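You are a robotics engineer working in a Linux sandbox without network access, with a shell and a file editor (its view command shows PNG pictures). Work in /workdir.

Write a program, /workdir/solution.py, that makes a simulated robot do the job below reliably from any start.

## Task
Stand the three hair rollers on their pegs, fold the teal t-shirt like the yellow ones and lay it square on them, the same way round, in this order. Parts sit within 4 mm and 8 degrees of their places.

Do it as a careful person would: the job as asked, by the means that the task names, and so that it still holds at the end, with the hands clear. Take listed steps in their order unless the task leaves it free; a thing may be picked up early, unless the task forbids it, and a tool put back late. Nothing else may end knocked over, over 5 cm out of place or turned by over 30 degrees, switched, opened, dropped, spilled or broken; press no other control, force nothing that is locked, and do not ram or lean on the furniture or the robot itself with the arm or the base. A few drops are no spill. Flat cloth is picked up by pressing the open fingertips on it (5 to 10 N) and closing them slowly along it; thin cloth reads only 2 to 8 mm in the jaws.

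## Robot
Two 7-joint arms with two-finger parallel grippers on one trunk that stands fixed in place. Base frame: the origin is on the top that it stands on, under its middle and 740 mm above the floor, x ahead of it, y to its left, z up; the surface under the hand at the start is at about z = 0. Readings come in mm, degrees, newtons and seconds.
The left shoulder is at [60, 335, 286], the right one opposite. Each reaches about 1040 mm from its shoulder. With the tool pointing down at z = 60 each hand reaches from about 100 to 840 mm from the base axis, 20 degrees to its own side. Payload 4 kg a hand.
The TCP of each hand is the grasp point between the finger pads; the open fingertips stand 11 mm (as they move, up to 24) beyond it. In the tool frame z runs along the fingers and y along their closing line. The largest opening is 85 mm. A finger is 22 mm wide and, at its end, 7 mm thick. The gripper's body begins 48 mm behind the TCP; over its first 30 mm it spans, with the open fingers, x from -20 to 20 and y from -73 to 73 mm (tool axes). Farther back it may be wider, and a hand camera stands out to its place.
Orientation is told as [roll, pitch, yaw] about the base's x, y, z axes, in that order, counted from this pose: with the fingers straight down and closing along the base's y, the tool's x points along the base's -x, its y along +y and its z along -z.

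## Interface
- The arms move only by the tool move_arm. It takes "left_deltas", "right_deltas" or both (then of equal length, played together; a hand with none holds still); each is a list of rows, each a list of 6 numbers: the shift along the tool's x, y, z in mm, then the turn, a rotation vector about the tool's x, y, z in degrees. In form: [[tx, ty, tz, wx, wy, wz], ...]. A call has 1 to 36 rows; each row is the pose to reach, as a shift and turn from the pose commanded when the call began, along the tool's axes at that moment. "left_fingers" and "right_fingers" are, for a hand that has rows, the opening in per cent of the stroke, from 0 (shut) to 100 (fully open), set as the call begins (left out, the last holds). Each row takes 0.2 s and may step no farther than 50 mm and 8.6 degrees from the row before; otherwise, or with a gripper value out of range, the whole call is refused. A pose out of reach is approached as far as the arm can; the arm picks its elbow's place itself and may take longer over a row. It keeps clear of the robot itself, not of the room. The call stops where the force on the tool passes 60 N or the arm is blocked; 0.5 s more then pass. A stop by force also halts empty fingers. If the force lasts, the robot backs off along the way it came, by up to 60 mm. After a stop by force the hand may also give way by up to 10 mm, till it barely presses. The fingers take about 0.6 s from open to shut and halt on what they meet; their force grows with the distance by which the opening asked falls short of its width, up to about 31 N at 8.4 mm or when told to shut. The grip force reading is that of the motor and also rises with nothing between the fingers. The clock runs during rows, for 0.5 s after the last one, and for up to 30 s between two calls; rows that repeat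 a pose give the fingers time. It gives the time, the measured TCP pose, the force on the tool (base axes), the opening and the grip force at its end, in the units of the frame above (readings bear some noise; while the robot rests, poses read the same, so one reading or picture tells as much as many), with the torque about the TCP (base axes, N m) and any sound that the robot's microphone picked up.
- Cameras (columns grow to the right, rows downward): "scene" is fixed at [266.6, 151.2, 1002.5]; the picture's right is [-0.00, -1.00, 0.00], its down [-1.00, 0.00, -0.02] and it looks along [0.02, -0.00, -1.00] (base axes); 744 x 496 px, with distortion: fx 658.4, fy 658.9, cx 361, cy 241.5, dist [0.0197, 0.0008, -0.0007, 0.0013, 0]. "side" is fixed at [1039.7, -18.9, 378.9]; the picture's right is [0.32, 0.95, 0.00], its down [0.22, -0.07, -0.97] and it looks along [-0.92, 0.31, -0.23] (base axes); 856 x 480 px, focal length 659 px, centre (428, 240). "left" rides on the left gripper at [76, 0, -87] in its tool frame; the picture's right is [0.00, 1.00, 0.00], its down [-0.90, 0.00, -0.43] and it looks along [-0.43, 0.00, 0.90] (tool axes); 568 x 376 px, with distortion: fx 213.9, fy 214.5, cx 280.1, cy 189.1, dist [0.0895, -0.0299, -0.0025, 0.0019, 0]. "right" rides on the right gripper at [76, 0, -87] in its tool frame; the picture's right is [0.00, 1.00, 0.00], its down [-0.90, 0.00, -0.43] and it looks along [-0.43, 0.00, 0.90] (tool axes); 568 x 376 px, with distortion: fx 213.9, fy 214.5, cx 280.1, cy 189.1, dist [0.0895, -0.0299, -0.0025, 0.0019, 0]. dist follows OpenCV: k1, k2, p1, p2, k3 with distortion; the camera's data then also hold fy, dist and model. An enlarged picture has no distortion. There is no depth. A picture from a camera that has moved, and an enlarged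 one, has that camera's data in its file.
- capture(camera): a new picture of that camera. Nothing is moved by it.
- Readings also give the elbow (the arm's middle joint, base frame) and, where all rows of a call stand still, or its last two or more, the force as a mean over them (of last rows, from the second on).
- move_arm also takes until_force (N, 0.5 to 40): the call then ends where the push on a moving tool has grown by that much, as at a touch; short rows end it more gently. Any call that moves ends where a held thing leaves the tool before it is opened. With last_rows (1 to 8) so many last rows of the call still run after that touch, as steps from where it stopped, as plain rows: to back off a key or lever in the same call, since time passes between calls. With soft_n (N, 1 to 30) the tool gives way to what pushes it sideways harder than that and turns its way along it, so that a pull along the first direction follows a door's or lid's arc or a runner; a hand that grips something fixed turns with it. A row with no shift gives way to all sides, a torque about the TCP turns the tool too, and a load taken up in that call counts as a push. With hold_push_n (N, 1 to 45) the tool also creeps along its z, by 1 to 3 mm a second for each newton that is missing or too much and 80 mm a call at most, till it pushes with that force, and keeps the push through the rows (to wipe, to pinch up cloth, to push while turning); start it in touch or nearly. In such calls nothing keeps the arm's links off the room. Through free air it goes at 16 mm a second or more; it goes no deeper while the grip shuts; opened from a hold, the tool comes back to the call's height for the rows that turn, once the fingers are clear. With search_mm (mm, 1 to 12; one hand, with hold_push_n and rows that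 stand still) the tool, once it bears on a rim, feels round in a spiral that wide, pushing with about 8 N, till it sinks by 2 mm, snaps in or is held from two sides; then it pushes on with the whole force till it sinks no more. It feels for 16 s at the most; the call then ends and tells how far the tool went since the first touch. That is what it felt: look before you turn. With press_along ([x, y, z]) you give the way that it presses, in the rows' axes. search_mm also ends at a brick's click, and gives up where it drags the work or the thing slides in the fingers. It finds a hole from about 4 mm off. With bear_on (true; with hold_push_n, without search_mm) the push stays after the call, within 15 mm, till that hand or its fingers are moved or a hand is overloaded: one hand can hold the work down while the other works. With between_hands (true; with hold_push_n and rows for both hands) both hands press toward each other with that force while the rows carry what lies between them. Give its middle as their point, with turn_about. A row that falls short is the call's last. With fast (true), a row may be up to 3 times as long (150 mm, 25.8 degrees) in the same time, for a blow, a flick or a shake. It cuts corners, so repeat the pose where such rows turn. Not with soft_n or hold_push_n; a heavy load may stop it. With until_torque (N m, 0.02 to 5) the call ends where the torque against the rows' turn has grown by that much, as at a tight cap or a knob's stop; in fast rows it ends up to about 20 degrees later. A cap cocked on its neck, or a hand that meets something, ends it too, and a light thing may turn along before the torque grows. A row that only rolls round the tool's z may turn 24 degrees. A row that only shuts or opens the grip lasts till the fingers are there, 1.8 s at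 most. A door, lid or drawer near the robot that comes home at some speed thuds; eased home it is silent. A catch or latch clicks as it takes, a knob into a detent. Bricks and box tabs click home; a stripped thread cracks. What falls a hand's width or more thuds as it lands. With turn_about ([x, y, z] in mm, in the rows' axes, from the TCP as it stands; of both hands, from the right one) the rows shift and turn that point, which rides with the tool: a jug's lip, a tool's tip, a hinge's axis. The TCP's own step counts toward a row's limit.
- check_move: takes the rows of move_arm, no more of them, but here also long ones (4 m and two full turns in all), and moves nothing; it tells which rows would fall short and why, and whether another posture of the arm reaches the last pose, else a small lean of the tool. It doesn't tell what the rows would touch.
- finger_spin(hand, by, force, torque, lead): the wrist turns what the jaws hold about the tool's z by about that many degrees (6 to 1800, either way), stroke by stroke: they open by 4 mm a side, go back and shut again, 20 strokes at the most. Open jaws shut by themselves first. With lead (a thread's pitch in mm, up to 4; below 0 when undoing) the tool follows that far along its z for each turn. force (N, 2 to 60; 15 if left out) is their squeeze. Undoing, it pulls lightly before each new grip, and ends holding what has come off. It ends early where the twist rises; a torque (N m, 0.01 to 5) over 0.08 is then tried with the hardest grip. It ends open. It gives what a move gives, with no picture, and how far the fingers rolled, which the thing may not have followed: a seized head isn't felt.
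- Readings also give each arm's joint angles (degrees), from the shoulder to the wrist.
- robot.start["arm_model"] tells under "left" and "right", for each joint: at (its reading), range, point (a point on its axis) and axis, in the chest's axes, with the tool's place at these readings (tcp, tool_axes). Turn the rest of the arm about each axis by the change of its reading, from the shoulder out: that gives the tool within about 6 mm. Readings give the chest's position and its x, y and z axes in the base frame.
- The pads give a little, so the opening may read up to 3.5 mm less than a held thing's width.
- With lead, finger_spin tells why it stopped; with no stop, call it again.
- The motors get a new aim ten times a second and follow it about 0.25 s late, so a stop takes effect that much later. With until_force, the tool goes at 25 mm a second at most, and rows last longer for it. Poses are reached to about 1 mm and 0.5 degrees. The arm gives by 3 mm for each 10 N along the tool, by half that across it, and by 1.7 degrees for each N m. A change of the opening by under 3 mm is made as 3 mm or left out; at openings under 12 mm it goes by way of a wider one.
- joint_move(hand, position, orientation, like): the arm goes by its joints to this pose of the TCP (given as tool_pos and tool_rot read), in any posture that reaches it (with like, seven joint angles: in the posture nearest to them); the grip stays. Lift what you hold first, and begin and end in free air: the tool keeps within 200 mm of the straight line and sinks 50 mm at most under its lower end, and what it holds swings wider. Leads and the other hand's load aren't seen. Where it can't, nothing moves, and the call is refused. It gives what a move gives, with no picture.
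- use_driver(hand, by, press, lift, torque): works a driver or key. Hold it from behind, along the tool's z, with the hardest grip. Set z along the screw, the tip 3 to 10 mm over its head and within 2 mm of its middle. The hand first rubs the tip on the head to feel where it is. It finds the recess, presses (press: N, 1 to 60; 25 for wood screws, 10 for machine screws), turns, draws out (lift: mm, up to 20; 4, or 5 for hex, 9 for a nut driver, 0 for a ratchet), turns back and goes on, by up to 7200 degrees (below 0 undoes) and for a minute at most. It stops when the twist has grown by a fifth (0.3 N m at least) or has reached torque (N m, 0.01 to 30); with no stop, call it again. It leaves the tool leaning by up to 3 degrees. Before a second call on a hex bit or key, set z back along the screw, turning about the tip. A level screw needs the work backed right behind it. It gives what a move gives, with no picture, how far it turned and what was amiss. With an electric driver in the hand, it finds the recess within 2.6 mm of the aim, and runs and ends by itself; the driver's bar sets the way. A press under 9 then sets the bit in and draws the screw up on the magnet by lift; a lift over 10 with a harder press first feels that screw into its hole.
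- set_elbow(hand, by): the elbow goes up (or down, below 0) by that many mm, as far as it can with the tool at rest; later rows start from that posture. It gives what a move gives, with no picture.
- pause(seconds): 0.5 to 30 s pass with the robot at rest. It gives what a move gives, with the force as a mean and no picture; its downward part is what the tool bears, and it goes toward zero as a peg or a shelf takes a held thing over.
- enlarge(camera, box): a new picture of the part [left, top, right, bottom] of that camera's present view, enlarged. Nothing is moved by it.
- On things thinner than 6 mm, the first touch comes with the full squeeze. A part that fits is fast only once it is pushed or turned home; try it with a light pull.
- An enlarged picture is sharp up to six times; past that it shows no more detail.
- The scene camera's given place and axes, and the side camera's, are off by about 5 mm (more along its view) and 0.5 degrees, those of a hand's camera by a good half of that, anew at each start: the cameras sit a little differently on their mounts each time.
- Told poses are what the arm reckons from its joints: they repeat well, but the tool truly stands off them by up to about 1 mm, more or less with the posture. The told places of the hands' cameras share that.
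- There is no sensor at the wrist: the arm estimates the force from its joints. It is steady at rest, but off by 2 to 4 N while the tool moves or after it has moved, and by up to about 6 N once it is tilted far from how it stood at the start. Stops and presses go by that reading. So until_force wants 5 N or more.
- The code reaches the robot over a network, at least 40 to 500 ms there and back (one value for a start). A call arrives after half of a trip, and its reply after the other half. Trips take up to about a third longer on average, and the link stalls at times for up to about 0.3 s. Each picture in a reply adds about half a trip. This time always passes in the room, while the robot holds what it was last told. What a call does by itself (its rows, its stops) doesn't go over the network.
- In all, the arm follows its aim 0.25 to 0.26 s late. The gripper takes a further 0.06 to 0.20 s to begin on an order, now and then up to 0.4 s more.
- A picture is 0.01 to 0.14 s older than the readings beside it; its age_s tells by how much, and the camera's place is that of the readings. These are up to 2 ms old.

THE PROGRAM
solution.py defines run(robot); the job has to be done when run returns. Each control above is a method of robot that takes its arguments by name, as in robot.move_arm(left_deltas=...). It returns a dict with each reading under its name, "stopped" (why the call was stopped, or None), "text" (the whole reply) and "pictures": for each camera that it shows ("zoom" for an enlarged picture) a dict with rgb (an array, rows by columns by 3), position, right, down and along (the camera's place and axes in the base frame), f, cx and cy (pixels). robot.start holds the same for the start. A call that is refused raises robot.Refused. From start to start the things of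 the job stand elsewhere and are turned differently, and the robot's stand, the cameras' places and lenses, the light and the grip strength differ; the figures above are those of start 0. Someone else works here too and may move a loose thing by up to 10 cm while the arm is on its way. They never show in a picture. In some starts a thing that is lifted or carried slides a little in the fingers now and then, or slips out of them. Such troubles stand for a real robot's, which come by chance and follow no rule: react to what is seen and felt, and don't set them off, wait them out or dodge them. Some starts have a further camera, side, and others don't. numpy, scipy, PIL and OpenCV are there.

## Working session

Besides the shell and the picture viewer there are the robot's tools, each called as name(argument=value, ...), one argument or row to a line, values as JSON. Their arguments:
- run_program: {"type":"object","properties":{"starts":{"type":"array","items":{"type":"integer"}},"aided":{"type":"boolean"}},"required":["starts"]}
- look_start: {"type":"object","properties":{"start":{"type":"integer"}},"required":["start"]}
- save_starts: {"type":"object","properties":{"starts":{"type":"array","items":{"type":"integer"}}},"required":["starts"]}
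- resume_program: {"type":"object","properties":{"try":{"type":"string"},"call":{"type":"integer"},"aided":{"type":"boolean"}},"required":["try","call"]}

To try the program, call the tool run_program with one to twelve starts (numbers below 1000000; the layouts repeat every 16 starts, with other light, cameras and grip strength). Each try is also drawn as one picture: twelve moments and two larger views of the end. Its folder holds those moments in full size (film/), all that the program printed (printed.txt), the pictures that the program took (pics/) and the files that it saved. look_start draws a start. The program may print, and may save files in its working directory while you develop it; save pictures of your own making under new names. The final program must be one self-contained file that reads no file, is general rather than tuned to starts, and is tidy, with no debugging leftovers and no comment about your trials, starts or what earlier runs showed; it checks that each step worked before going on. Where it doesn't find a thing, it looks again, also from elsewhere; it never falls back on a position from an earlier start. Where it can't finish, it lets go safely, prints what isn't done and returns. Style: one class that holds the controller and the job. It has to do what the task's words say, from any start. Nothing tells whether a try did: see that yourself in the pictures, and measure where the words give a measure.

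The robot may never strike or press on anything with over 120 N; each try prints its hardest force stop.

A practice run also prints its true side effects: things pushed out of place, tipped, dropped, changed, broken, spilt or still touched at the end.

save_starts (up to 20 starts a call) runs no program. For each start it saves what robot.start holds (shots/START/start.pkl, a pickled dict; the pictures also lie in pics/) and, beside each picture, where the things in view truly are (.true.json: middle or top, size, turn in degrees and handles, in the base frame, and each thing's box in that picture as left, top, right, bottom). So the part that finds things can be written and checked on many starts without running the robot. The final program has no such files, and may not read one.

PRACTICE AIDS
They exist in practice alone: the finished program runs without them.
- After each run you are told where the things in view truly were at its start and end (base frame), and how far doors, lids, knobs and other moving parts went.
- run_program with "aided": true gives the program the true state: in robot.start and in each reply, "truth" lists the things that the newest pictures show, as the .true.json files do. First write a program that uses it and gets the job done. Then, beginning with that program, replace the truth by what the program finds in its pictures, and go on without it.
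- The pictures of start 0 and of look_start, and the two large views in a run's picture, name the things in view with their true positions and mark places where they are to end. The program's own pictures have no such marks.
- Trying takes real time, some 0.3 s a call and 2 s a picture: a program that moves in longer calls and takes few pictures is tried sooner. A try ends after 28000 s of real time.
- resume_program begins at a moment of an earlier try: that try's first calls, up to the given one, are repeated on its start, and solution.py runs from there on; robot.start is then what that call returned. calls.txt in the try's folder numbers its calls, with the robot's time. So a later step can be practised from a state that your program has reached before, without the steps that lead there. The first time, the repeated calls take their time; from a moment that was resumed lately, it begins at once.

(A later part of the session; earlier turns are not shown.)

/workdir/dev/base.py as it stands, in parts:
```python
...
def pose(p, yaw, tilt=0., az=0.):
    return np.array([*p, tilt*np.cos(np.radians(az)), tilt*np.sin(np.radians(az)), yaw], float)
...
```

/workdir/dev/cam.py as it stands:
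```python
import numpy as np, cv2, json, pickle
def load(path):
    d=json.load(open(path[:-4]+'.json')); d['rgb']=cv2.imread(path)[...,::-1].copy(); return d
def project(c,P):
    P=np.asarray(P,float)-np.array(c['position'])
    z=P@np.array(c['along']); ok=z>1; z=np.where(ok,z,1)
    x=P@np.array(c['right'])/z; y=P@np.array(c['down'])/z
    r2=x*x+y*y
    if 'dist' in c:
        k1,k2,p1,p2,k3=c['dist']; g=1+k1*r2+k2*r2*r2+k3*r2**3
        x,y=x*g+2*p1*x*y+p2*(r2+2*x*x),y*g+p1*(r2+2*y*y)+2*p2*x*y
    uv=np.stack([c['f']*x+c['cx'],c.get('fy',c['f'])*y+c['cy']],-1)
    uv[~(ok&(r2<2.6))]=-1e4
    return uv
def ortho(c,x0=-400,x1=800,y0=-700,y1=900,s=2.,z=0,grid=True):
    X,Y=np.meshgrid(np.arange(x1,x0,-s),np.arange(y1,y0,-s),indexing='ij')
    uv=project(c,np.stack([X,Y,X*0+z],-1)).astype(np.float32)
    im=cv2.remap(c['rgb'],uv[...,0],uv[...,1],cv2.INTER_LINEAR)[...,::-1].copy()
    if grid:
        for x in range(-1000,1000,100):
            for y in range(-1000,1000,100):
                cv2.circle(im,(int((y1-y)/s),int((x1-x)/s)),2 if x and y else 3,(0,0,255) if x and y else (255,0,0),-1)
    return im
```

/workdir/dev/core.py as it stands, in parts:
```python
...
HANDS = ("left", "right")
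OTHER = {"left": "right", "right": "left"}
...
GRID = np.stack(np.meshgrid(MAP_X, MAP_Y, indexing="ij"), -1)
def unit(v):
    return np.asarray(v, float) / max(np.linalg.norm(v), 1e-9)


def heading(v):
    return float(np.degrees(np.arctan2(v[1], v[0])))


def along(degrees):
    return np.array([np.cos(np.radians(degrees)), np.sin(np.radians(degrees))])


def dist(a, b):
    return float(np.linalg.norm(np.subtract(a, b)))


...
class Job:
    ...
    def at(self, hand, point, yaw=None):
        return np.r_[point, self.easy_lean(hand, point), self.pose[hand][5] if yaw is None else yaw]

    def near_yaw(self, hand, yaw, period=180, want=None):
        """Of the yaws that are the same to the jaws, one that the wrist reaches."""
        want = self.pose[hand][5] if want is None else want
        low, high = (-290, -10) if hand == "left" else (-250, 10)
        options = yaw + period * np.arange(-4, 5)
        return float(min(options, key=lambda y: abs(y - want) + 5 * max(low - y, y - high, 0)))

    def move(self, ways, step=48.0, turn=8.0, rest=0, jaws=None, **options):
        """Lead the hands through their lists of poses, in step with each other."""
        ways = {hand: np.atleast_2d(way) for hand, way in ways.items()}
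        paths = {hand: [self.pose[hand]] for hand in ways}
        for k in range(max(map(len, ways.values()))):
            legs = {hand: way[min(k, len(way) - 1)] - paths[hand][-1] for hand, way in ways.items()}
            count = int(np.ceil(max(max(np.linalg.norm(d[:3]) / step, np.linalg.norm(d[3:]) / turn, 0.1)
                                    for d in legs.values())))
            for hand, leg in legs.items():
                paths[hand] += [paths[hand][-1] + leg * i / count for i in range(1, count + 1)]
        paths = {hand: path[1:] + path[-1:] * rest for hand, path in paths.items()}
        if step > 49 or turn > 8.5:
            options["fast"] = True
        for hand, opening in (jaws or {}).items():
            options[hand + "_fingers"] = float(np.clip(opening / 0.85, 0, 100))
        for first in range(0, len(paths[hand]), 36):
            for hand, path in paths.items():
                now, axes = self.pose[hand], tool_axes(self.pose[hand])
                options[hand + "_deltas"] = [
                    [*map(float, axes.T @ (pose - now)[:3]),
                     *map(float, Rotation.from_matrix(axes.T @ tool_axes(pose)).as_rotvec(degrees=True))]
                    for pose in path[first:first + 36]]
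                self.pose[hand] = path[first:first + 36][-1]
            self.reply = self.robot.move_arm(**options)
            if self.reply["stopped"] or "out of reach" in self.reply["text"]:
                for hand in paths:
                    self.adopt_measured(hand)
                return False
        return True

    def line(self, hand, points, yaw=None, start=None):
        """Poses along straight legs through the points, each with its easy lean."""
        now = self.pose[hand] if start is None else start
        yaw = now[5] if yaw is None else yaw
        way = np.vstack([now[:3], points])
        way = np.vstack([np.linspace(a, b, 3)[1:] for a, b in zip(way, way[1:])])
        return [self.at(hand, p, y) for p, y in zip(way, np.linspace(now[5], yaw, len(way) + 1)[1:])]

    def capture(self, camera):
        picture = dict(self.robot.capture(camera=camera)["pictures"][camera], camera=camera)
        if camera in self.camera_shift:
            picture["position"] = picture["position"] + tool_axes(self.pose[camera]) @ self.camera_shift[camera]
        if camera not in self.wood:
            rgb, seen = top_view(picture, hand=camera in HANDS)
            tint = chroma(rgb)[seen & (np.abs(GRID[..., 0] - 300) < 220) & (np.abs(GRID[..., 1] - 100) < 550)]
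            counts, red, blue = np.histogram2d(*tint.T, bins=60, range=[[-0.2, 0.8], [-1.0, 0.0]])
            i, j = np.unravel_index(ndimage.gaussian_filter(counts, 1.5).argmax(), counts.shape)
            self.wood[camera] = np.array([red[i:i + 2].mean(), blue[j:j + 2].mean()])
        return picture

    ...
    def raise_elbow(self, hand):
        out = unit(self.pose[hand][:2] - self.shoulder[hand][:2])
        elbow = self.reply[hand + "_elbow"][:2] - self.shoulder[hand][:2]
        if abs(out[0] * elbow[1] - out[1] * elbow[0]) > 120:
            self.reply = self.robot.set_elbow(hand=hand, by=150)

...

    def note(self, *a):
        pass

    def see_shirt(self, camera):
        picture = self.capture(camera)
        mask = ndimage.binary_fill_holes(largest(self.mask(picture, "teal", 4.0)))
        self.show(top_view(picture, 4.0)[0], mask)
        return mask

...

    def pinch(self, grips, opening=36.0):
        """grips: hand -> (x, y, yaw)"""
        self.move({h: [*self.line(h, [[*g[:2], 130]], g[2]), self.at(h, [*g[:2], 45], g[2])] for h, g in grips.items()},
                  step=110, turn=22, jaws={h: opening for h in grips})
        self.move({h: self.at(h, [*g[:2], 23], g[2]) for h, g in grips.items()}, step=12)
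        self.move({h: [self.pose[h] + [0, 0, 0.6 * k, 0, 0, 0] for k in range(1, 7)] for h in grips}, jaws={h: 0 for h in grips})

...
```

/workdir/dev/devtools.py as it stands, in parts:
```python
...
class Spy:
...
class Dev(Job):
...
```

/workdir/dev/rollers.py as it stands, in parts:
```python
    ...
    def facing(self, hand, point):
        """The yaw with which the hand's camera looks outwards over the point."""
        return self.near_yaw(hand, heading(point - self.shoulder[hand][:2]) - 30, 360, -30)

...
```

View /tmp/a.png

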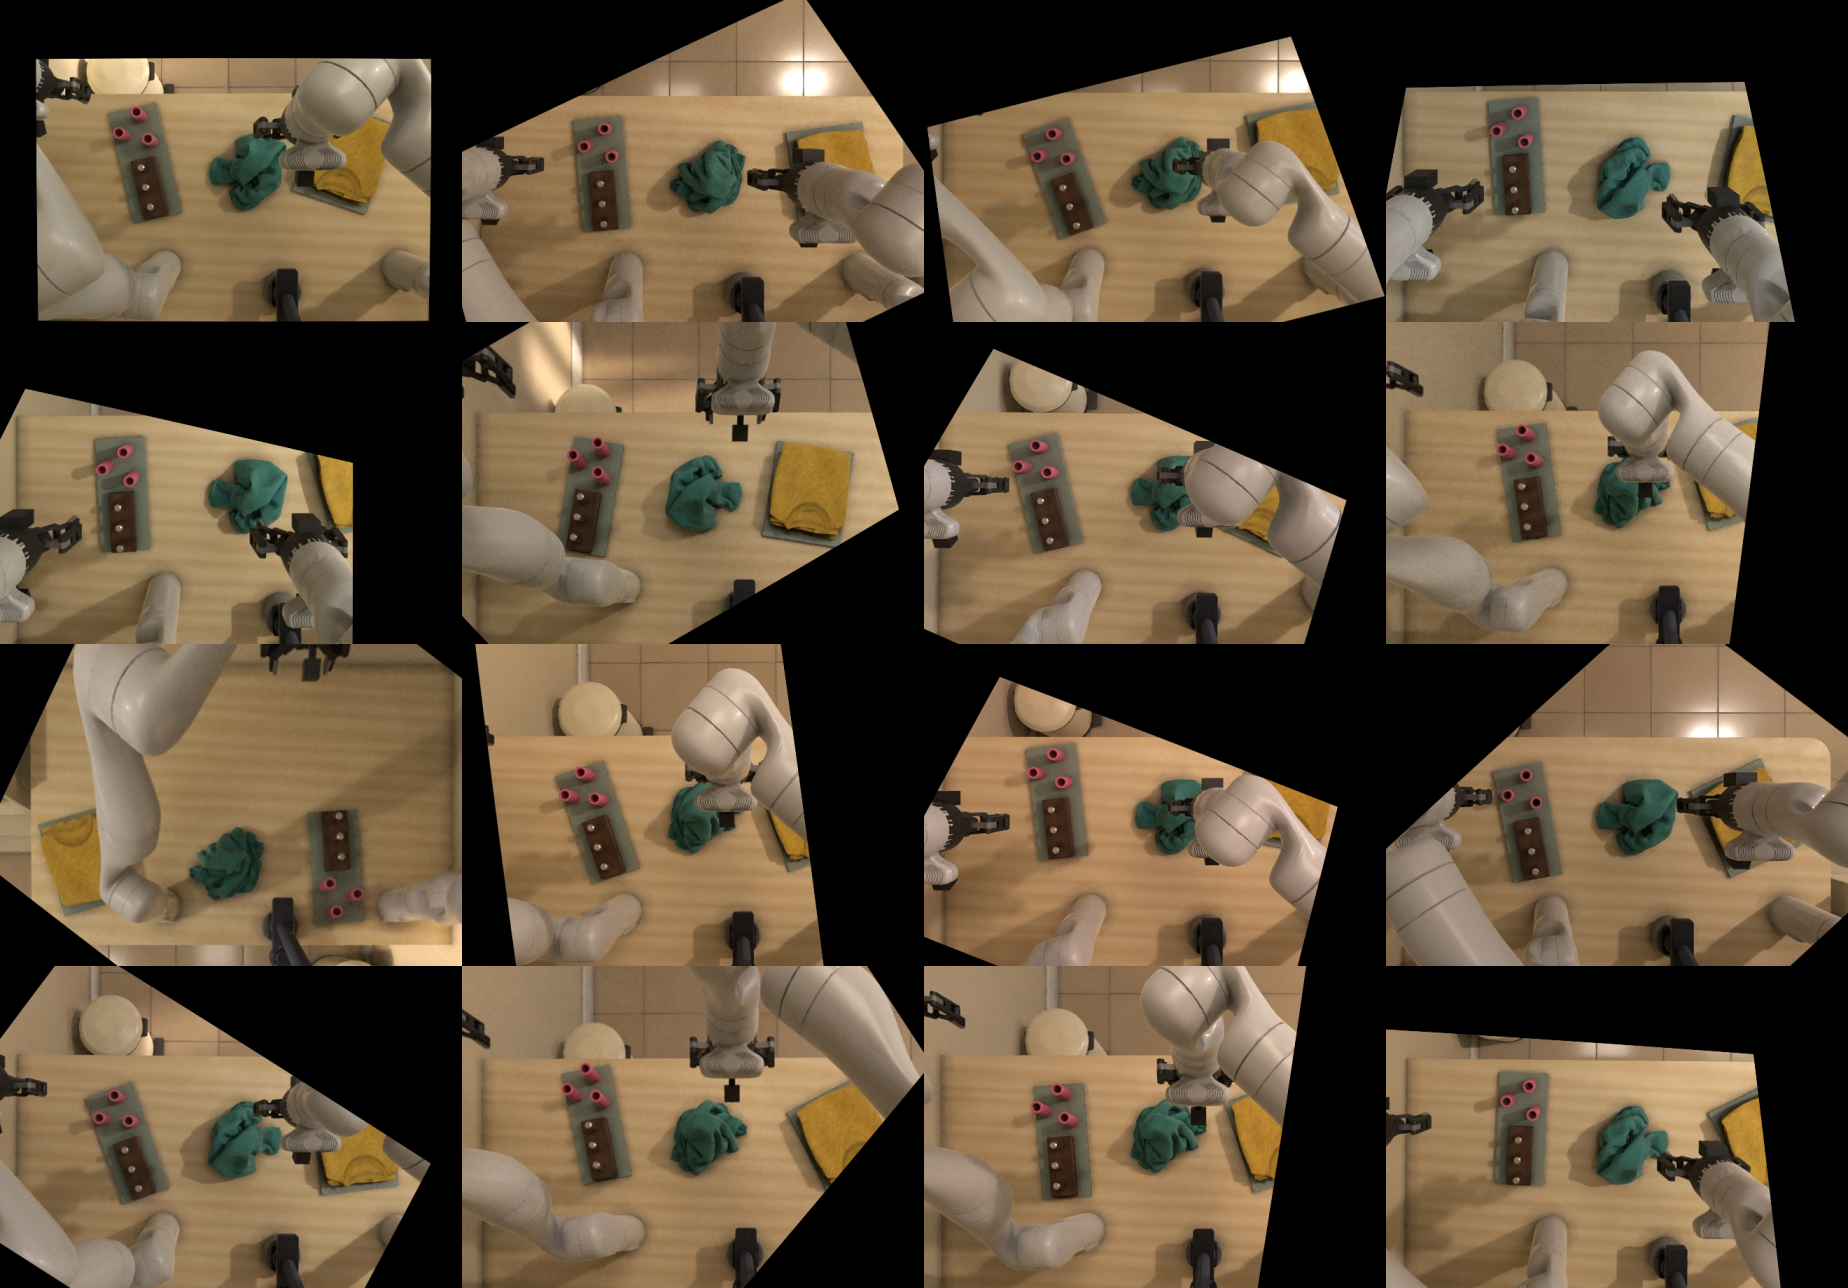

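```bash
cd /workdir; python3 - <<'EOF'
s=open('/workdir/dev/core.py').read()
a=s.index("    def near_yaw("); b=s.index("    def move(")
s=s[:a]+'''    def near_yaw(self, hand, point, yaw, want=None):
        """Of the two yaws that are the same to the jaws, one that the wrist reaches at this point."""
        want = self.pose[hand][5] if want is None else want
        middle = heading(np.subtract(point[:2], self.shoulder[hand][:2])) - 170
        options = yaw + 180 * np.arange(-4, 5)
        return float(min(options, key=lambda y: abs(y - want) + 8 * max(abs(y - middle) - 115, 0)))

'''+s[b:]
a=s.index("    def pinch(")
s=s[:a]
open('/workdir/dev/core.py','w').write(s)
s=open('/workdir/dev/rollers.py').read()
s=s.replace("return self.near_yaw(hand, heading(point - self.shoulder[hand][:2]) - 30, 360, -30)","return heading(point - self.shoulder[hand][:2]) - 30")
open('/workdir/dev/rollers.py','w').write(s)
EOF
cat > dev/cloth.py <<'EOF'

    # ---- cloth: basic moves

    def lead(self, ways, yaws=None, speed=80.0, **options):
        """Lead the hands through their lists of points, in step with each other."""
        count = max(map(len, ways.values()))
        lines = {h: self.line(h, list(way) + [way[-1]] * (count - len(way)), (yaws or {}).get(h)) for h, way in ways.items()}
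        return self.move(lines, step=speed, turn=max(8.0, speed / 5), **options)

    def holds(self, hand):
        return 0.6 < self.reply[hand + "_grip_width"] < 25

    def pinch(self, grips, opening=36.0, z=0.0):
        """Pinch up the cloth; grips gives for each hand the place and the yaw."""
        self.move({h: [*self.line(h, [[*p, z + 130]], yaw), self.at(h, [*p, z + 45], yaw)] for h, (p, yaw) in grips.items()},
                  step=110, turn=22, jaws={h: opening for h in grips})
        self.move({h: self.at(h, [*p, z + 23], yaw) for h, (p, yaw) in grips.items()}, step=12)
        self.move({h: [self.pose[h] + [0, 0, 0.6 * k, 0, 0, 0] for k in range(1, 7)] for h in grips}, jaws={h: 0 for h in grips})
        return all(self.holds(h) for h in grips)

    def release(self, hands, opening=50.0, rise=0.0):
        self.move({h: [self.pose[h] + [0, 0, k, 0, 0, 0] for k in (0.5, 1, 1.5, 2 + rise / 4, 2 + rise)] for h in hands},
                  step=100, jaws={h: opening for h in hands})

    def tip(self, mask, direction, inset=16.0):
        """A place just inside the cloth's farthest tip in this direction, and the heading that leads inwards from it."""
        points = GRID[mask]
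        reach = points @ direction
        end = points[reach > reach.max() - 4].mean(0)
        inward = unit(points[np.linalg.norm(points - end, axis=1) < 50].mean(0) - end)
        return end + inset * inward, heading(inward)

    def take_tip(self, hand, direction):
        place, inward = self.tip(self.see_shirt(hand), direction)
        return self.pinch({hand: (place, self.near_yaw(hand, place, inward))})

    def hang_and_pass(self, hand):
        """Let the shirt hang from the hand, draw its low end over the table and take that with the other hand."""
        other = OTHER[hand]
        left = hand == "left"
        start, end = np.array([[340.0, 30.0], [510.0, 440.0]] if left else [[400.0, 240.0], [320.0, -220.0]])
        park, view = ([360, -280, 380], [400, -10, 340]) if left else ([450, 480, 400], [440, 230, 340])
        now = self.pose[hand]
        self.lead({hand: [[*now[:2], max(now[2], 250)], [*start, 620]], other: [[*self.pose[other][:2], max(self.pose[other][2], 330)], park]},
                  {hand: -210 if left else -130, other: -180})
        top, low = self.pose[hand], self.at(hand, [*start, 530])
        self.move({hand: [low, top, top, low, top]}, step=140, turn=25, rest=2)
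        self.lead({hand: [[*start, 570], [*(0.7 * end + 0.3 * start), 330], [*end, 310]], other: [park, park, view]}, speed=55)
        return self.take_tip(other, unit(start - end))

    def stretch(self, x=480.0, span=320.0):
        """Hold the shirt up taut between the hands; gives how far apart they are then."""
        left, right = (self.pose[h] for h in HANDS)
        span = min(span, dist(left[:3], right[:3]))
        self.lead({h: [[*self.pose[h][:2], max(self.pose[h][2], 220)], [x, 150 + side * span / 2, 470]] for h, side in zip(HANDS, (1, -1))},
                  {"left": -230, "right": -130})
        self.lead({h: [[x, 150 + side * 315, 470]] for h, side in zip(HANDS, (1, -1))}, speed=30, until_force=6)
        span = dist(self.pose["left"][:3], self.pose["right"][:3])
        self.note("span", span)
        return span
EOF
cat > dev/x2.py <<'EOF'

L, R = HANDS
def run(robot):
    j = Dev(Spy(robot))
    j.lead({L: [[430, 200, 450]], R: [[370, -250, 400]]}, {L: -180, R: -180}, 110)
    j.raise_elbow(L); j.raise_elbow(R)
    m = j.see_shirt(L); j.capture(R)
    P = GRID[m]; c = P.mean(0); d = unit(P[np.linalg.norm(P - c, axis=1).argmax()] - c)
    p, a = j.tip(m, d, 20)
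    j.pinch({L: (p, j.near_yaw(L, p, a, -200))})
    j.hang_and_pass(L)
    j.lead({L: [[450, 300, 330]], R: [[390, 60, 330]]}); j.release([L], 70)
    j.hang_and_pass(R)
    span = j.stretch(span=480)
    j.capture('side')
    h = span / 2 - 12
    j.lead({L: [[500, 150 + h, 400], [350, 330, 220], [210, 255, 70]], R: [[500, 150 - h, 400], [350, -170, 230], [180, -200, 130]]}, speed=45)
    j.see_shirt('scene')
    j.release([L], 70)
    j.lead({L: [[230, 255, 220], [450, 200, 380]]}, {L: -180}, 110)
    j.take_tip(L, np.array([1., 0]))
    span = j.stretch(x=380, span=300)
    j.capture('side')
    ev, eu, o = along(8), along(98), np.array([70., 110.])
    P = lambda u, v, z: [*(o + u * eu + v * ev), z]
    s = span - 15
    if span > 350:
        j.lead({L: [P(-230, 30 + s, 500)], R: [P(-230, 30, 500)]}, {L: -170, R: -170}, 60, rest=2)
        j.capture('side')
        j.lead({L: [P(-200, 30 + s, 450), P(110, 30 + s, 120), P(200, 20 + s, 30)], R: [P(-200, 30, 450), P(90, 30, 100), P(110, 25, 30)]}, speed=40)
    else:
        j.lead({L: [[520, 110 + s / 2, 500], [130, 60 + s / 2, 60]], R: [[520, 110 - s / 2, 500], [130, 60 - s / 2, 60]]}, speed=45)
    j.release(HANDS, 50, 100)
    j.lead({L: [[*j.pose[L][:2], 250], [450, 150, 500]], R: [[200, 0, 250], [330, -280, 380]]}, {L: -180, R: -180}, 110)
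    j.see_shirt(L); j.capture('side'); j.see_shirt('scene')
EOF
python3 - <<'EOF'
s=open('/workdir/dev/devtools.py').read()
s=s.replace('''    def note(self, *a):''','''    def capture(self, camera):
        if camera == 'side':
            try: return self.robot.capture(camera=camera)
            except Exception: return None
        return super().capture(camera)
    def note(self, *a):''')
open('/workdir/dev/devtools.py','w').write(s)
EOF
cat > dev/mk.sh <<'EOF'
#!/bin/bash
cd /workdir; cat dev/core.py dev/rollers.py dev/cloth.py dev/devtools.py "$1" > solution.py; python3 -m py_compile solution.py && echo built
EOF
chmod +x dev/mk.sh; dev/mk.sh dev/x2.py
```

```text
built
```

resume_program(
  try="runs/012_start107",
  call=51,
  aided=true,
)

```text
start 107: the program ran to its end; ended at 165 s after 44 calls; force stops 0; side effects: none; picture: runs/013_start107/film.png
truly, at the start (base frame, mm): roller stand middle [240.0, 382.0, 39.0], turned 101.0 degrees; hair roller middle [368.0, 371.0, 39.0], turned 101.0 degrees; hair roller middle [388.0, 447.0, 39.0], turned 101.0 degrees; hair roller middle [441.0, 397.0, 39.0], turned 101.0 degrees; teal t-shirt middle [335.0, 81.0, 35.0], its own corners (two of the hem, then the upper outer ends) [[360.0, 21.0, 1.0], [313.0, 72.0, 1.0], [347.0, 187.0, 2.0], [375.0, 105.0, 1.0]], the middle of its top edge [356.0, 96.0, 78.0], 17% lying open; folded yellow t-shirt middle [327.0, -210.0, 39.0], turned 116.0 degrees; folded yellow t-shirt middle [320.0, -219.0, 18.0], turned 114.0 degrees; linen board middle [324.0, -215.0, 4.0], turned 115.0 degrees; roller board middle [311.0, 396.0, 4.0], turned 101.0 degrees
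truly, at the end (base frame, mm): roller stand middle [240.0, 382.0, 39.0], turned 101.0 degrees; hair roller middle [187.0, 373.0, 59.0], turned 132.0 degrees; hair roller middle [240.0, 382.0, 59.0], turned 96.0 degrees; hair roller middle [293.0, 392.0, 59.0], turned 106.0 degrees; teal t-shirt middle [307.0, 133.0, 8.0], its own corners (two of the hem, then the upper outer ends) [[69.0, 215.0, 10.0], [100.0, 29.0, 2.0], [372.0, -18.0, 1.0], [438.0, 360.0, 27.0]], the middle of its top edge [446.0, 130.0, 2.0], 72% lying open; folded yellow t-shirt middle [327.0, -210.0, 39.0], turned 116.0 degrees; folded yellow t-shirt middle [320.0, -219.0, 18.0], turned 114.0 degrees; linen board middle [324.0, -215.0, 4.0], turned 115.0 degrees
```

resume_program(
  try="runs/012_start101",
  call=50,
  aided=true,
)

```text
start 101: the program ran to its end; ended at 199 s after 42 calls; force stops 0; side effects: none; picture: runs/014_start101/film.png
truly, at the start (base frame, mm): roller stand middle [241.0, 437.0, 39.0], turned 80.0 degrees; hair roller middle [357.0, 382.0, 39.0], turned 80.0 degrees; hair roller middle [402.0, 446.0, 39.0], turned 80.0 degrees; hair roller middle [434.0, 382.0, 39.0], turned 80.0 degrees; teal t-shirt middle [309.0, 119.0, 35.0], its own corners (two of the hem, then the upper outer ends) [[284.0, 179.0, 1.0], [331.0, 128.0, 1.0], [297.0, 13.0, 2.0], [269.0, 94.0, 1.0]], the middle of its top edge [288.0, 104.0, 78.0], 17% lying open; roller board middle [312.0, 425.0, 4.0], turned 80.0 degrees; folded yellow t-shirt middle [323.0, -187.0, 39.0], turned 82.0 degrees; folded yellow t-shirt middle [314.0, -183.0, 18.0], turned 80.0 degrees; linen board middle [318.0, -189.0, 4.0], turned 81.0 degrees
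truly, at the end (base frame, mm): roller stand middle [247.0, 436.0, 39.0], turned 80.0 degrees; hair roller middle [193.0, 444.0, 59.0], turned 110.0 degrees; hair roller middle [247.0, 435.0, 59.0], turned 108.0 degrees; hair roller middle [299.0, 426.0, 59.0], turned 97.0 degrees; teal t-shirt middle [196.0, 165.0, 12.0], its own corners (two of the hem, then the upper outer ends) [[177.0, -52.0, 2.0], [133.0, 208.0, 24.0], [334.0, 282.0, 1.0], [123.0, 242.0, 13.0]], the middle of its top edge [315.0, 290.0, 30.0], 38% lying open; folded yellow t-shirt middle [323.0, -187.0, 39.0], turned 82.0 degrees; folded yellow t-shirt middle [314.0, -183.0, 18.0], turned 80.0 degrees; linen board middle [318.0, -189.0, 4.0], turned 81.0 degrees
```

```bash
ls /workdir/runs | tail -3
```

```text
012_start98
013_start107
014_start101
```

```bash
cd /workdir; grep -hE "span|short|stopped" runs/01[34]*/log.txt | cut -c1-150; python3 dev/sheet.py 01[34] all - 0.75 6; python3 - <<'EOF'
import cv2,glob,numpy as np
a=cv2.imread('/tmp/a.png'); r=[]
for d in sorted(glob.glob('/workdir/runs/01[34]*')):
    fs=sorted(glob.glob(d+'/pics/*side*.png'))[-4:]
    r.append(np.hstack([cv2.resize(cv2.imread(f),(a.shape[1]//4,260)) for f in (fs*4)[:4]]))
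r=[np.pad(x,((0,0),(0,a.shape[1]-x.shape[1]),(0,0))) for x in r]
cv2.imwrite('/tmp/a.png',np.vstack([a]+r))
EOF
```

```text
#24 move n=4 t=127.2 dt=2.1 real=8 L 481,417,469 F1,-1,-0 w4.1 E150,430 J-45,19,-54,61,18,101,48 R 480,-117,470 F0,1,-2 w3.5 E167,-252 J39,18,20,56,-7
span 534.4
#35 move n=6 t=151.0 dt=2.6 real=11 L 380,339,470 F0,-1,-1 w4.3 E58,340 J-54,2,-53,76,1,100,51 R 380,-37,471 F0,2,-1 w3.5 E126,-259 J51,13,13,62,-4,99
span 376.2
#39 move n=18 t=158.5 dt=4.4 real=30 L 421,361,36 F1,-0,13 w4.3 E295,358 J-6,34,0,122,-2,23,-3 R 83,216,37 F-1,-0,1 w3.5 E113,-13 J82,50,-11,84,11,48,
#40 move n=5 t=162.1 dt=3.6 real=26 L 420,362,49 F-1,1,-0 w49.6 E283,354 J-5,32,1,122,-1,26,-4 R 83,216,54 F-1,-4,-3 w49.9 E112,-22 J81,48,-11,84,11,4
#24 move n=4 t=163.2 dt=2.4 real=24 L 481,412,470 F1,-3,1 w6.7 E148,422 J-43,18,-50,61,15,101,48 R 480,-112,470 F-0,6,-2 w6.4 E164,-242 J43,18,27,56,-
span 523.7
#35 move n=6 t=185.6 dt=2.1 real=14 L 380,318,471 F1,-4,-0 w3.8 E59,338 J-41,1,-44,76,1,100,48 R 381,-17,470 F-1,6,-1 w6.1 E125,-238 J57,15,20,60,-6,1
span 335.1
```

View /tmp/a.png

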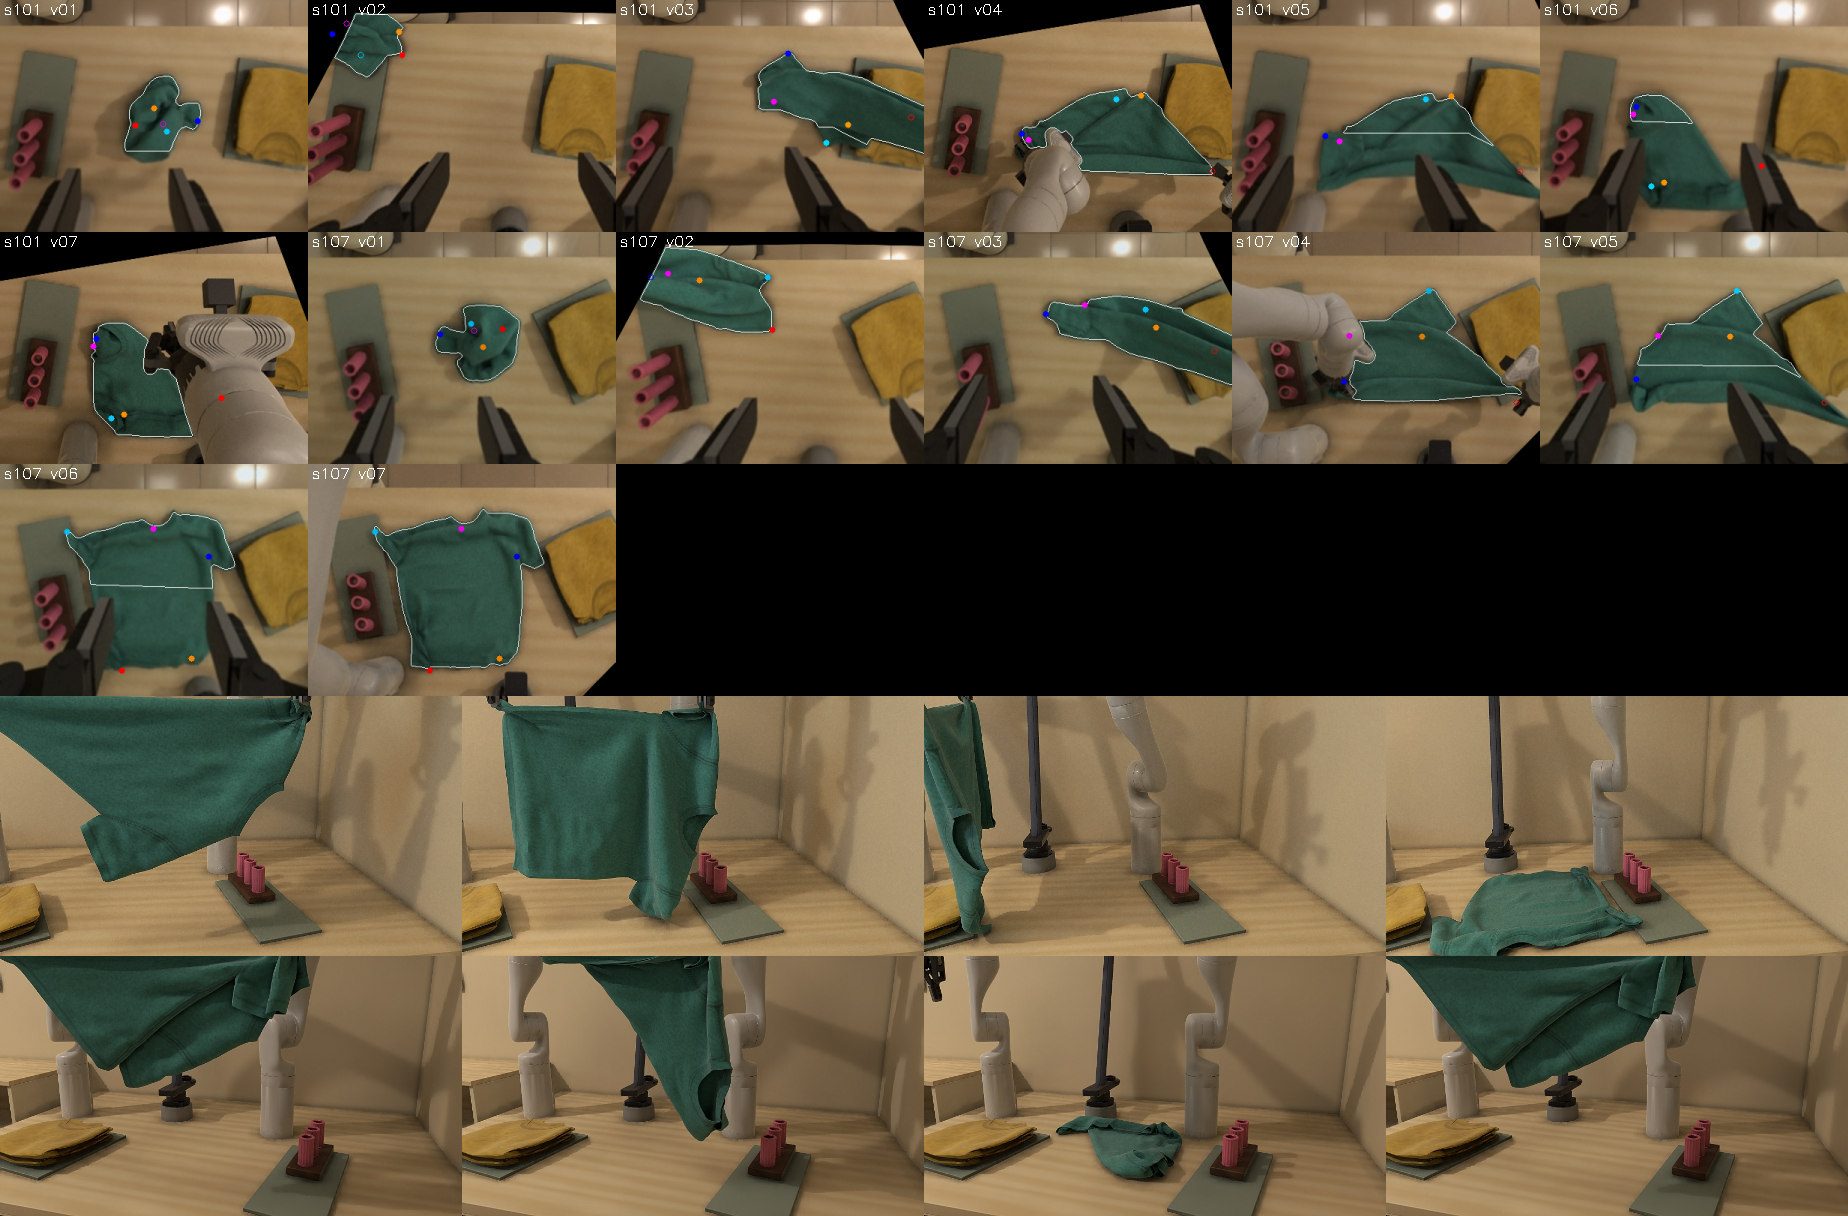

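```bash
cd /workdir; python3 - <<'EOF'
import sys; sys.path.insert(0,'dev')
import cv2,glob,numpy as np
from cam import *
d='runs/013_start107/pics/'
fs=sorted(glob.glob(d+'*scene*.png')); p=load(fs[-1]); a=ortho(p,0,600,-150,450,1.0,4)
ss=sorted(glob.glob(d+'*side*.png')); b=cv2.imread(ss[-3])[:, :620]; c=cv2.imread(ss[-1])[200:, :620]
a=np.clip(a*1.4,0,255).astype(np.uint8)
r=np.vstack([b,c]); a=cv2.resize(a,(760,760))
cv2.imwrite('/tmp/a.png',np.hstack([a,r]))
EOF
grep -E "^#(3[0-9]|4[0-9])" runs/013_start107/log.txt | cut -c1-200
```

```text
#30 capture left [[165, -219, 109], [341, 32, 8], [227, 282, 23], [462, 15, 7]] [343, 225, 8] 0.5
#31 move n=5 t=137.7 dt=2.0 real=7 L 442,11,47 F2,1,-0 w36.5 E359,232 J19,49,-34,94,34,48,-56 
#32 move n=2 t=138.7 dt=1.0 real=4 L 443,11,26 F-0,2,2 w36.5 E366,224 J20,51,-32,95,35,45,-57 
#33 move n=6 t=145.3 dt=6.6 real=48 L 443,12,29 F-0,2,-1 w4.1 E363,224 J20,50,-32,95,35,45,-57 
#34 move n=10 t=148.4 dt=3.1 real=20 L 380,301,471 F-0,3,0 w4.1 E60,343 J-50,2,-57,75,1,100,44 R 380,-0,470 F1,-1,-0 w3.5 E137,-236 J53,17,12,57,-4,100,8 
#35 move n=6 t=151.0 dt=2.6 real=11 L 380,339,470 F0,-1,-1 w4.3 E58,340 J-54,2,-53,76,1,100,51 R 380,-37,471 F0,2,-1 w3.5 E126,-259 J51,13,13,62,-4,99,11 stopped in row 2 (left hand): the force on the
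#36 capture side [[370, -50, 444], [375, -40, 138], [350, 257, 3], [393, 326, 455]] [347, 337, 196] 0.11
#37 move n=10 t=154.1 dt=3.1 real=15 L 489,-62,501 F-1,2,-1 w4.1 E206,209 J41,27,-2,39,1,94,-53 R 132,-113,500 F-1,-0,-1 w3.5 E4,-443 J61,-17,-6,86,-2,100,-58 
#38 capture side [[114, -112, 473], [131, -79, 165], [370, -35, 2], [510, -61, 488]] [477, 1, 229] 0.13
#39 move n=18 t=158.5 dt=4.4 real=30 L 421,361,36 F1,-0,13 w4.3 E295,358 J-6,34,0,122,-2,23,-3 R 83,216,37 F-1,-0,1 w3.5 E113,-13 J82,50,-11,84,11,48,-86  right hand out of reach, approached as far as
#40 move n=5 t=162.1 dt=3.6 real=26 L 420,362,49 F-1,1,-0 w49.6 E283,354 J-5,32,1,122,-1,26,-4 R 83,216,54 F-1,-4,-3 w49.9 E112,-22 J81,48,-11,84,11,49,-86 stopped in row 5 (left hand): the arm was bl
#41 move n=8 t=164.7 dt=2.6 real=8 L 449,150,500 F1,1,0 w49.6 E138,312 J17,11,-11,60,3,100,-27 R 330,-279,382 F-0,1,-2 w49.6 E96,-323 J20,5,11,89,-0,100,-10 
#42 capture left [[69, 215, 10], [100, 29, 2], [372, -18, 1], [438, 360, 27]] [446, 130, 2] 0.72
#43 capture side [[69, 215, 10], [100, 29, 2], [372, -18, 1], [438, 360, 27]] [446, 130, 2] 0.72
#44 capture scene [[69, 215, 10], [100, 29, 2], [372, -18, 1], [438, 360, 27]] [446, 130, 2] 0.72
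```

View /tmp/a.png

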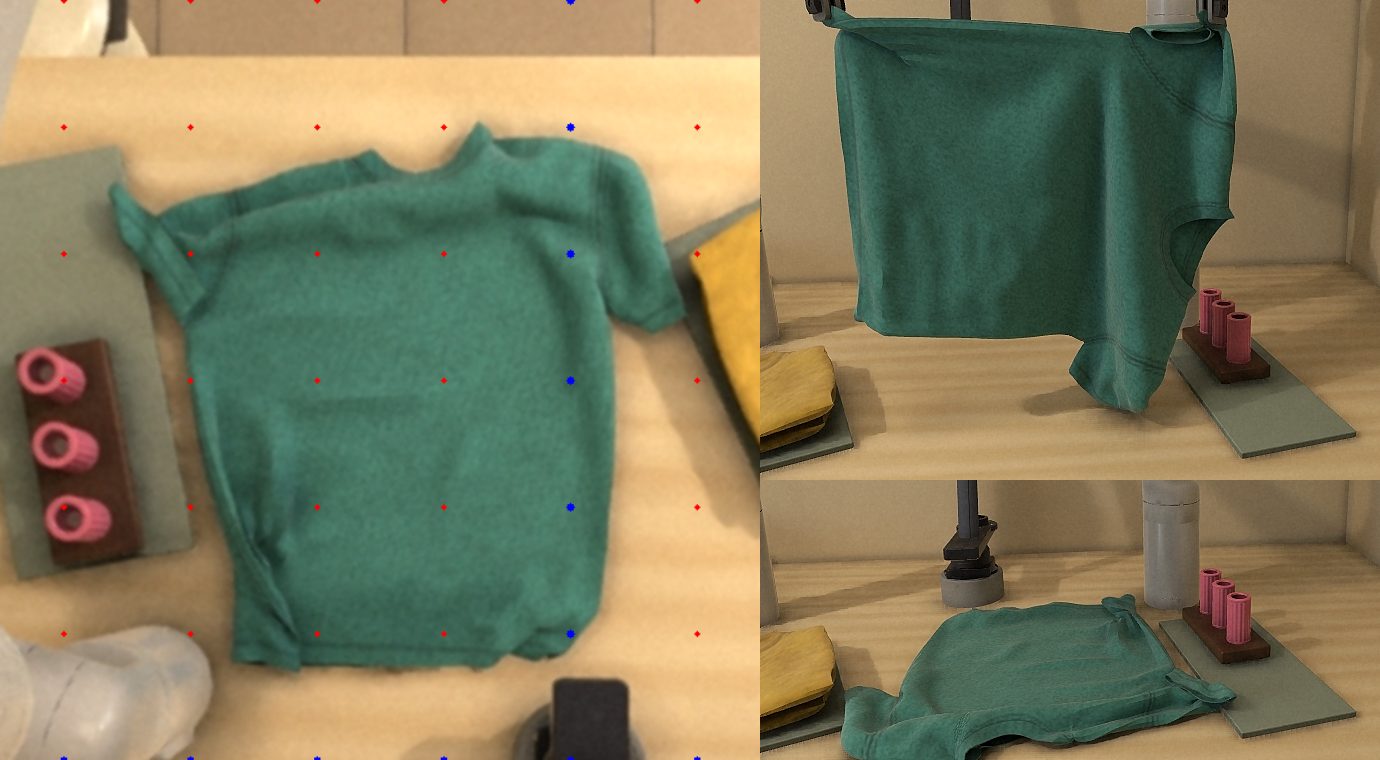

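```bash
cd /workdir; grep -E "^#(39|40)" runs/013_start107/log.txt | cut -c130-520; python3 - <<'EOF'
import sys; sys.path.insert(0,'dev')
import cv2,glob,numpy as np
from cam import *
out=[]
for d,k,x in (('013_start107',-3,375),('013_start107',-4,480)):
    ss=sorted(glob.glob(f'runs/{d}/pics/*side*.png')); p=load(ss[k])
    Z,Y=np.meshgrid(np.arange(500,0,-0.8),np.arange(-150,450,0.8),indexing='ij')
    uv=project(p,np.stack([Z*0+x,Y,Z],-1)).astype(np.float32)
    im=cv2.remap(p['rgb'],uv[...,0],uv[...,1],cv2.INTER_LINEAR)[...,::-1].copy(); im=np.clip(im*1.3,0,255).astype(np.uint8)
    for z in range(0,501,50):
        for y in range(-150,451,50): cv2.circle(im,(int((y+150)/.8),int((500-z)/.8)),2,(0,0,255) if y else (255,0,0),-1)
    out.append(im)
cv2.imwrite('/tmp/a.png',np.hstack(out))
EOF
grep -E "^#25" runs/013_start107/log.txt
```

```text
 J82,50,-11,84,11,48,-86  right hand out of reach, approached as far as the arm can: row 18 (row 18: the arm would meet the robot's body; short by 10.0 mm and 0.0 degrees)
22 J81,48,-11,84,11,49,-86 stopped in row 5 (left hand): the arm was blocked (arm near the other arm); the commanded pose is now the meas right hand out of reach, approached as far as the arm can: row 5 (row 5: the arm would meet the other arm; short by 25.0 mm and 0.0 degrees)
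#25 capture side [[471, -130, 443], [469, 139, 247], [502, 401, 447], [486, 89, 152]] [497, 340, 274] 0.14
```

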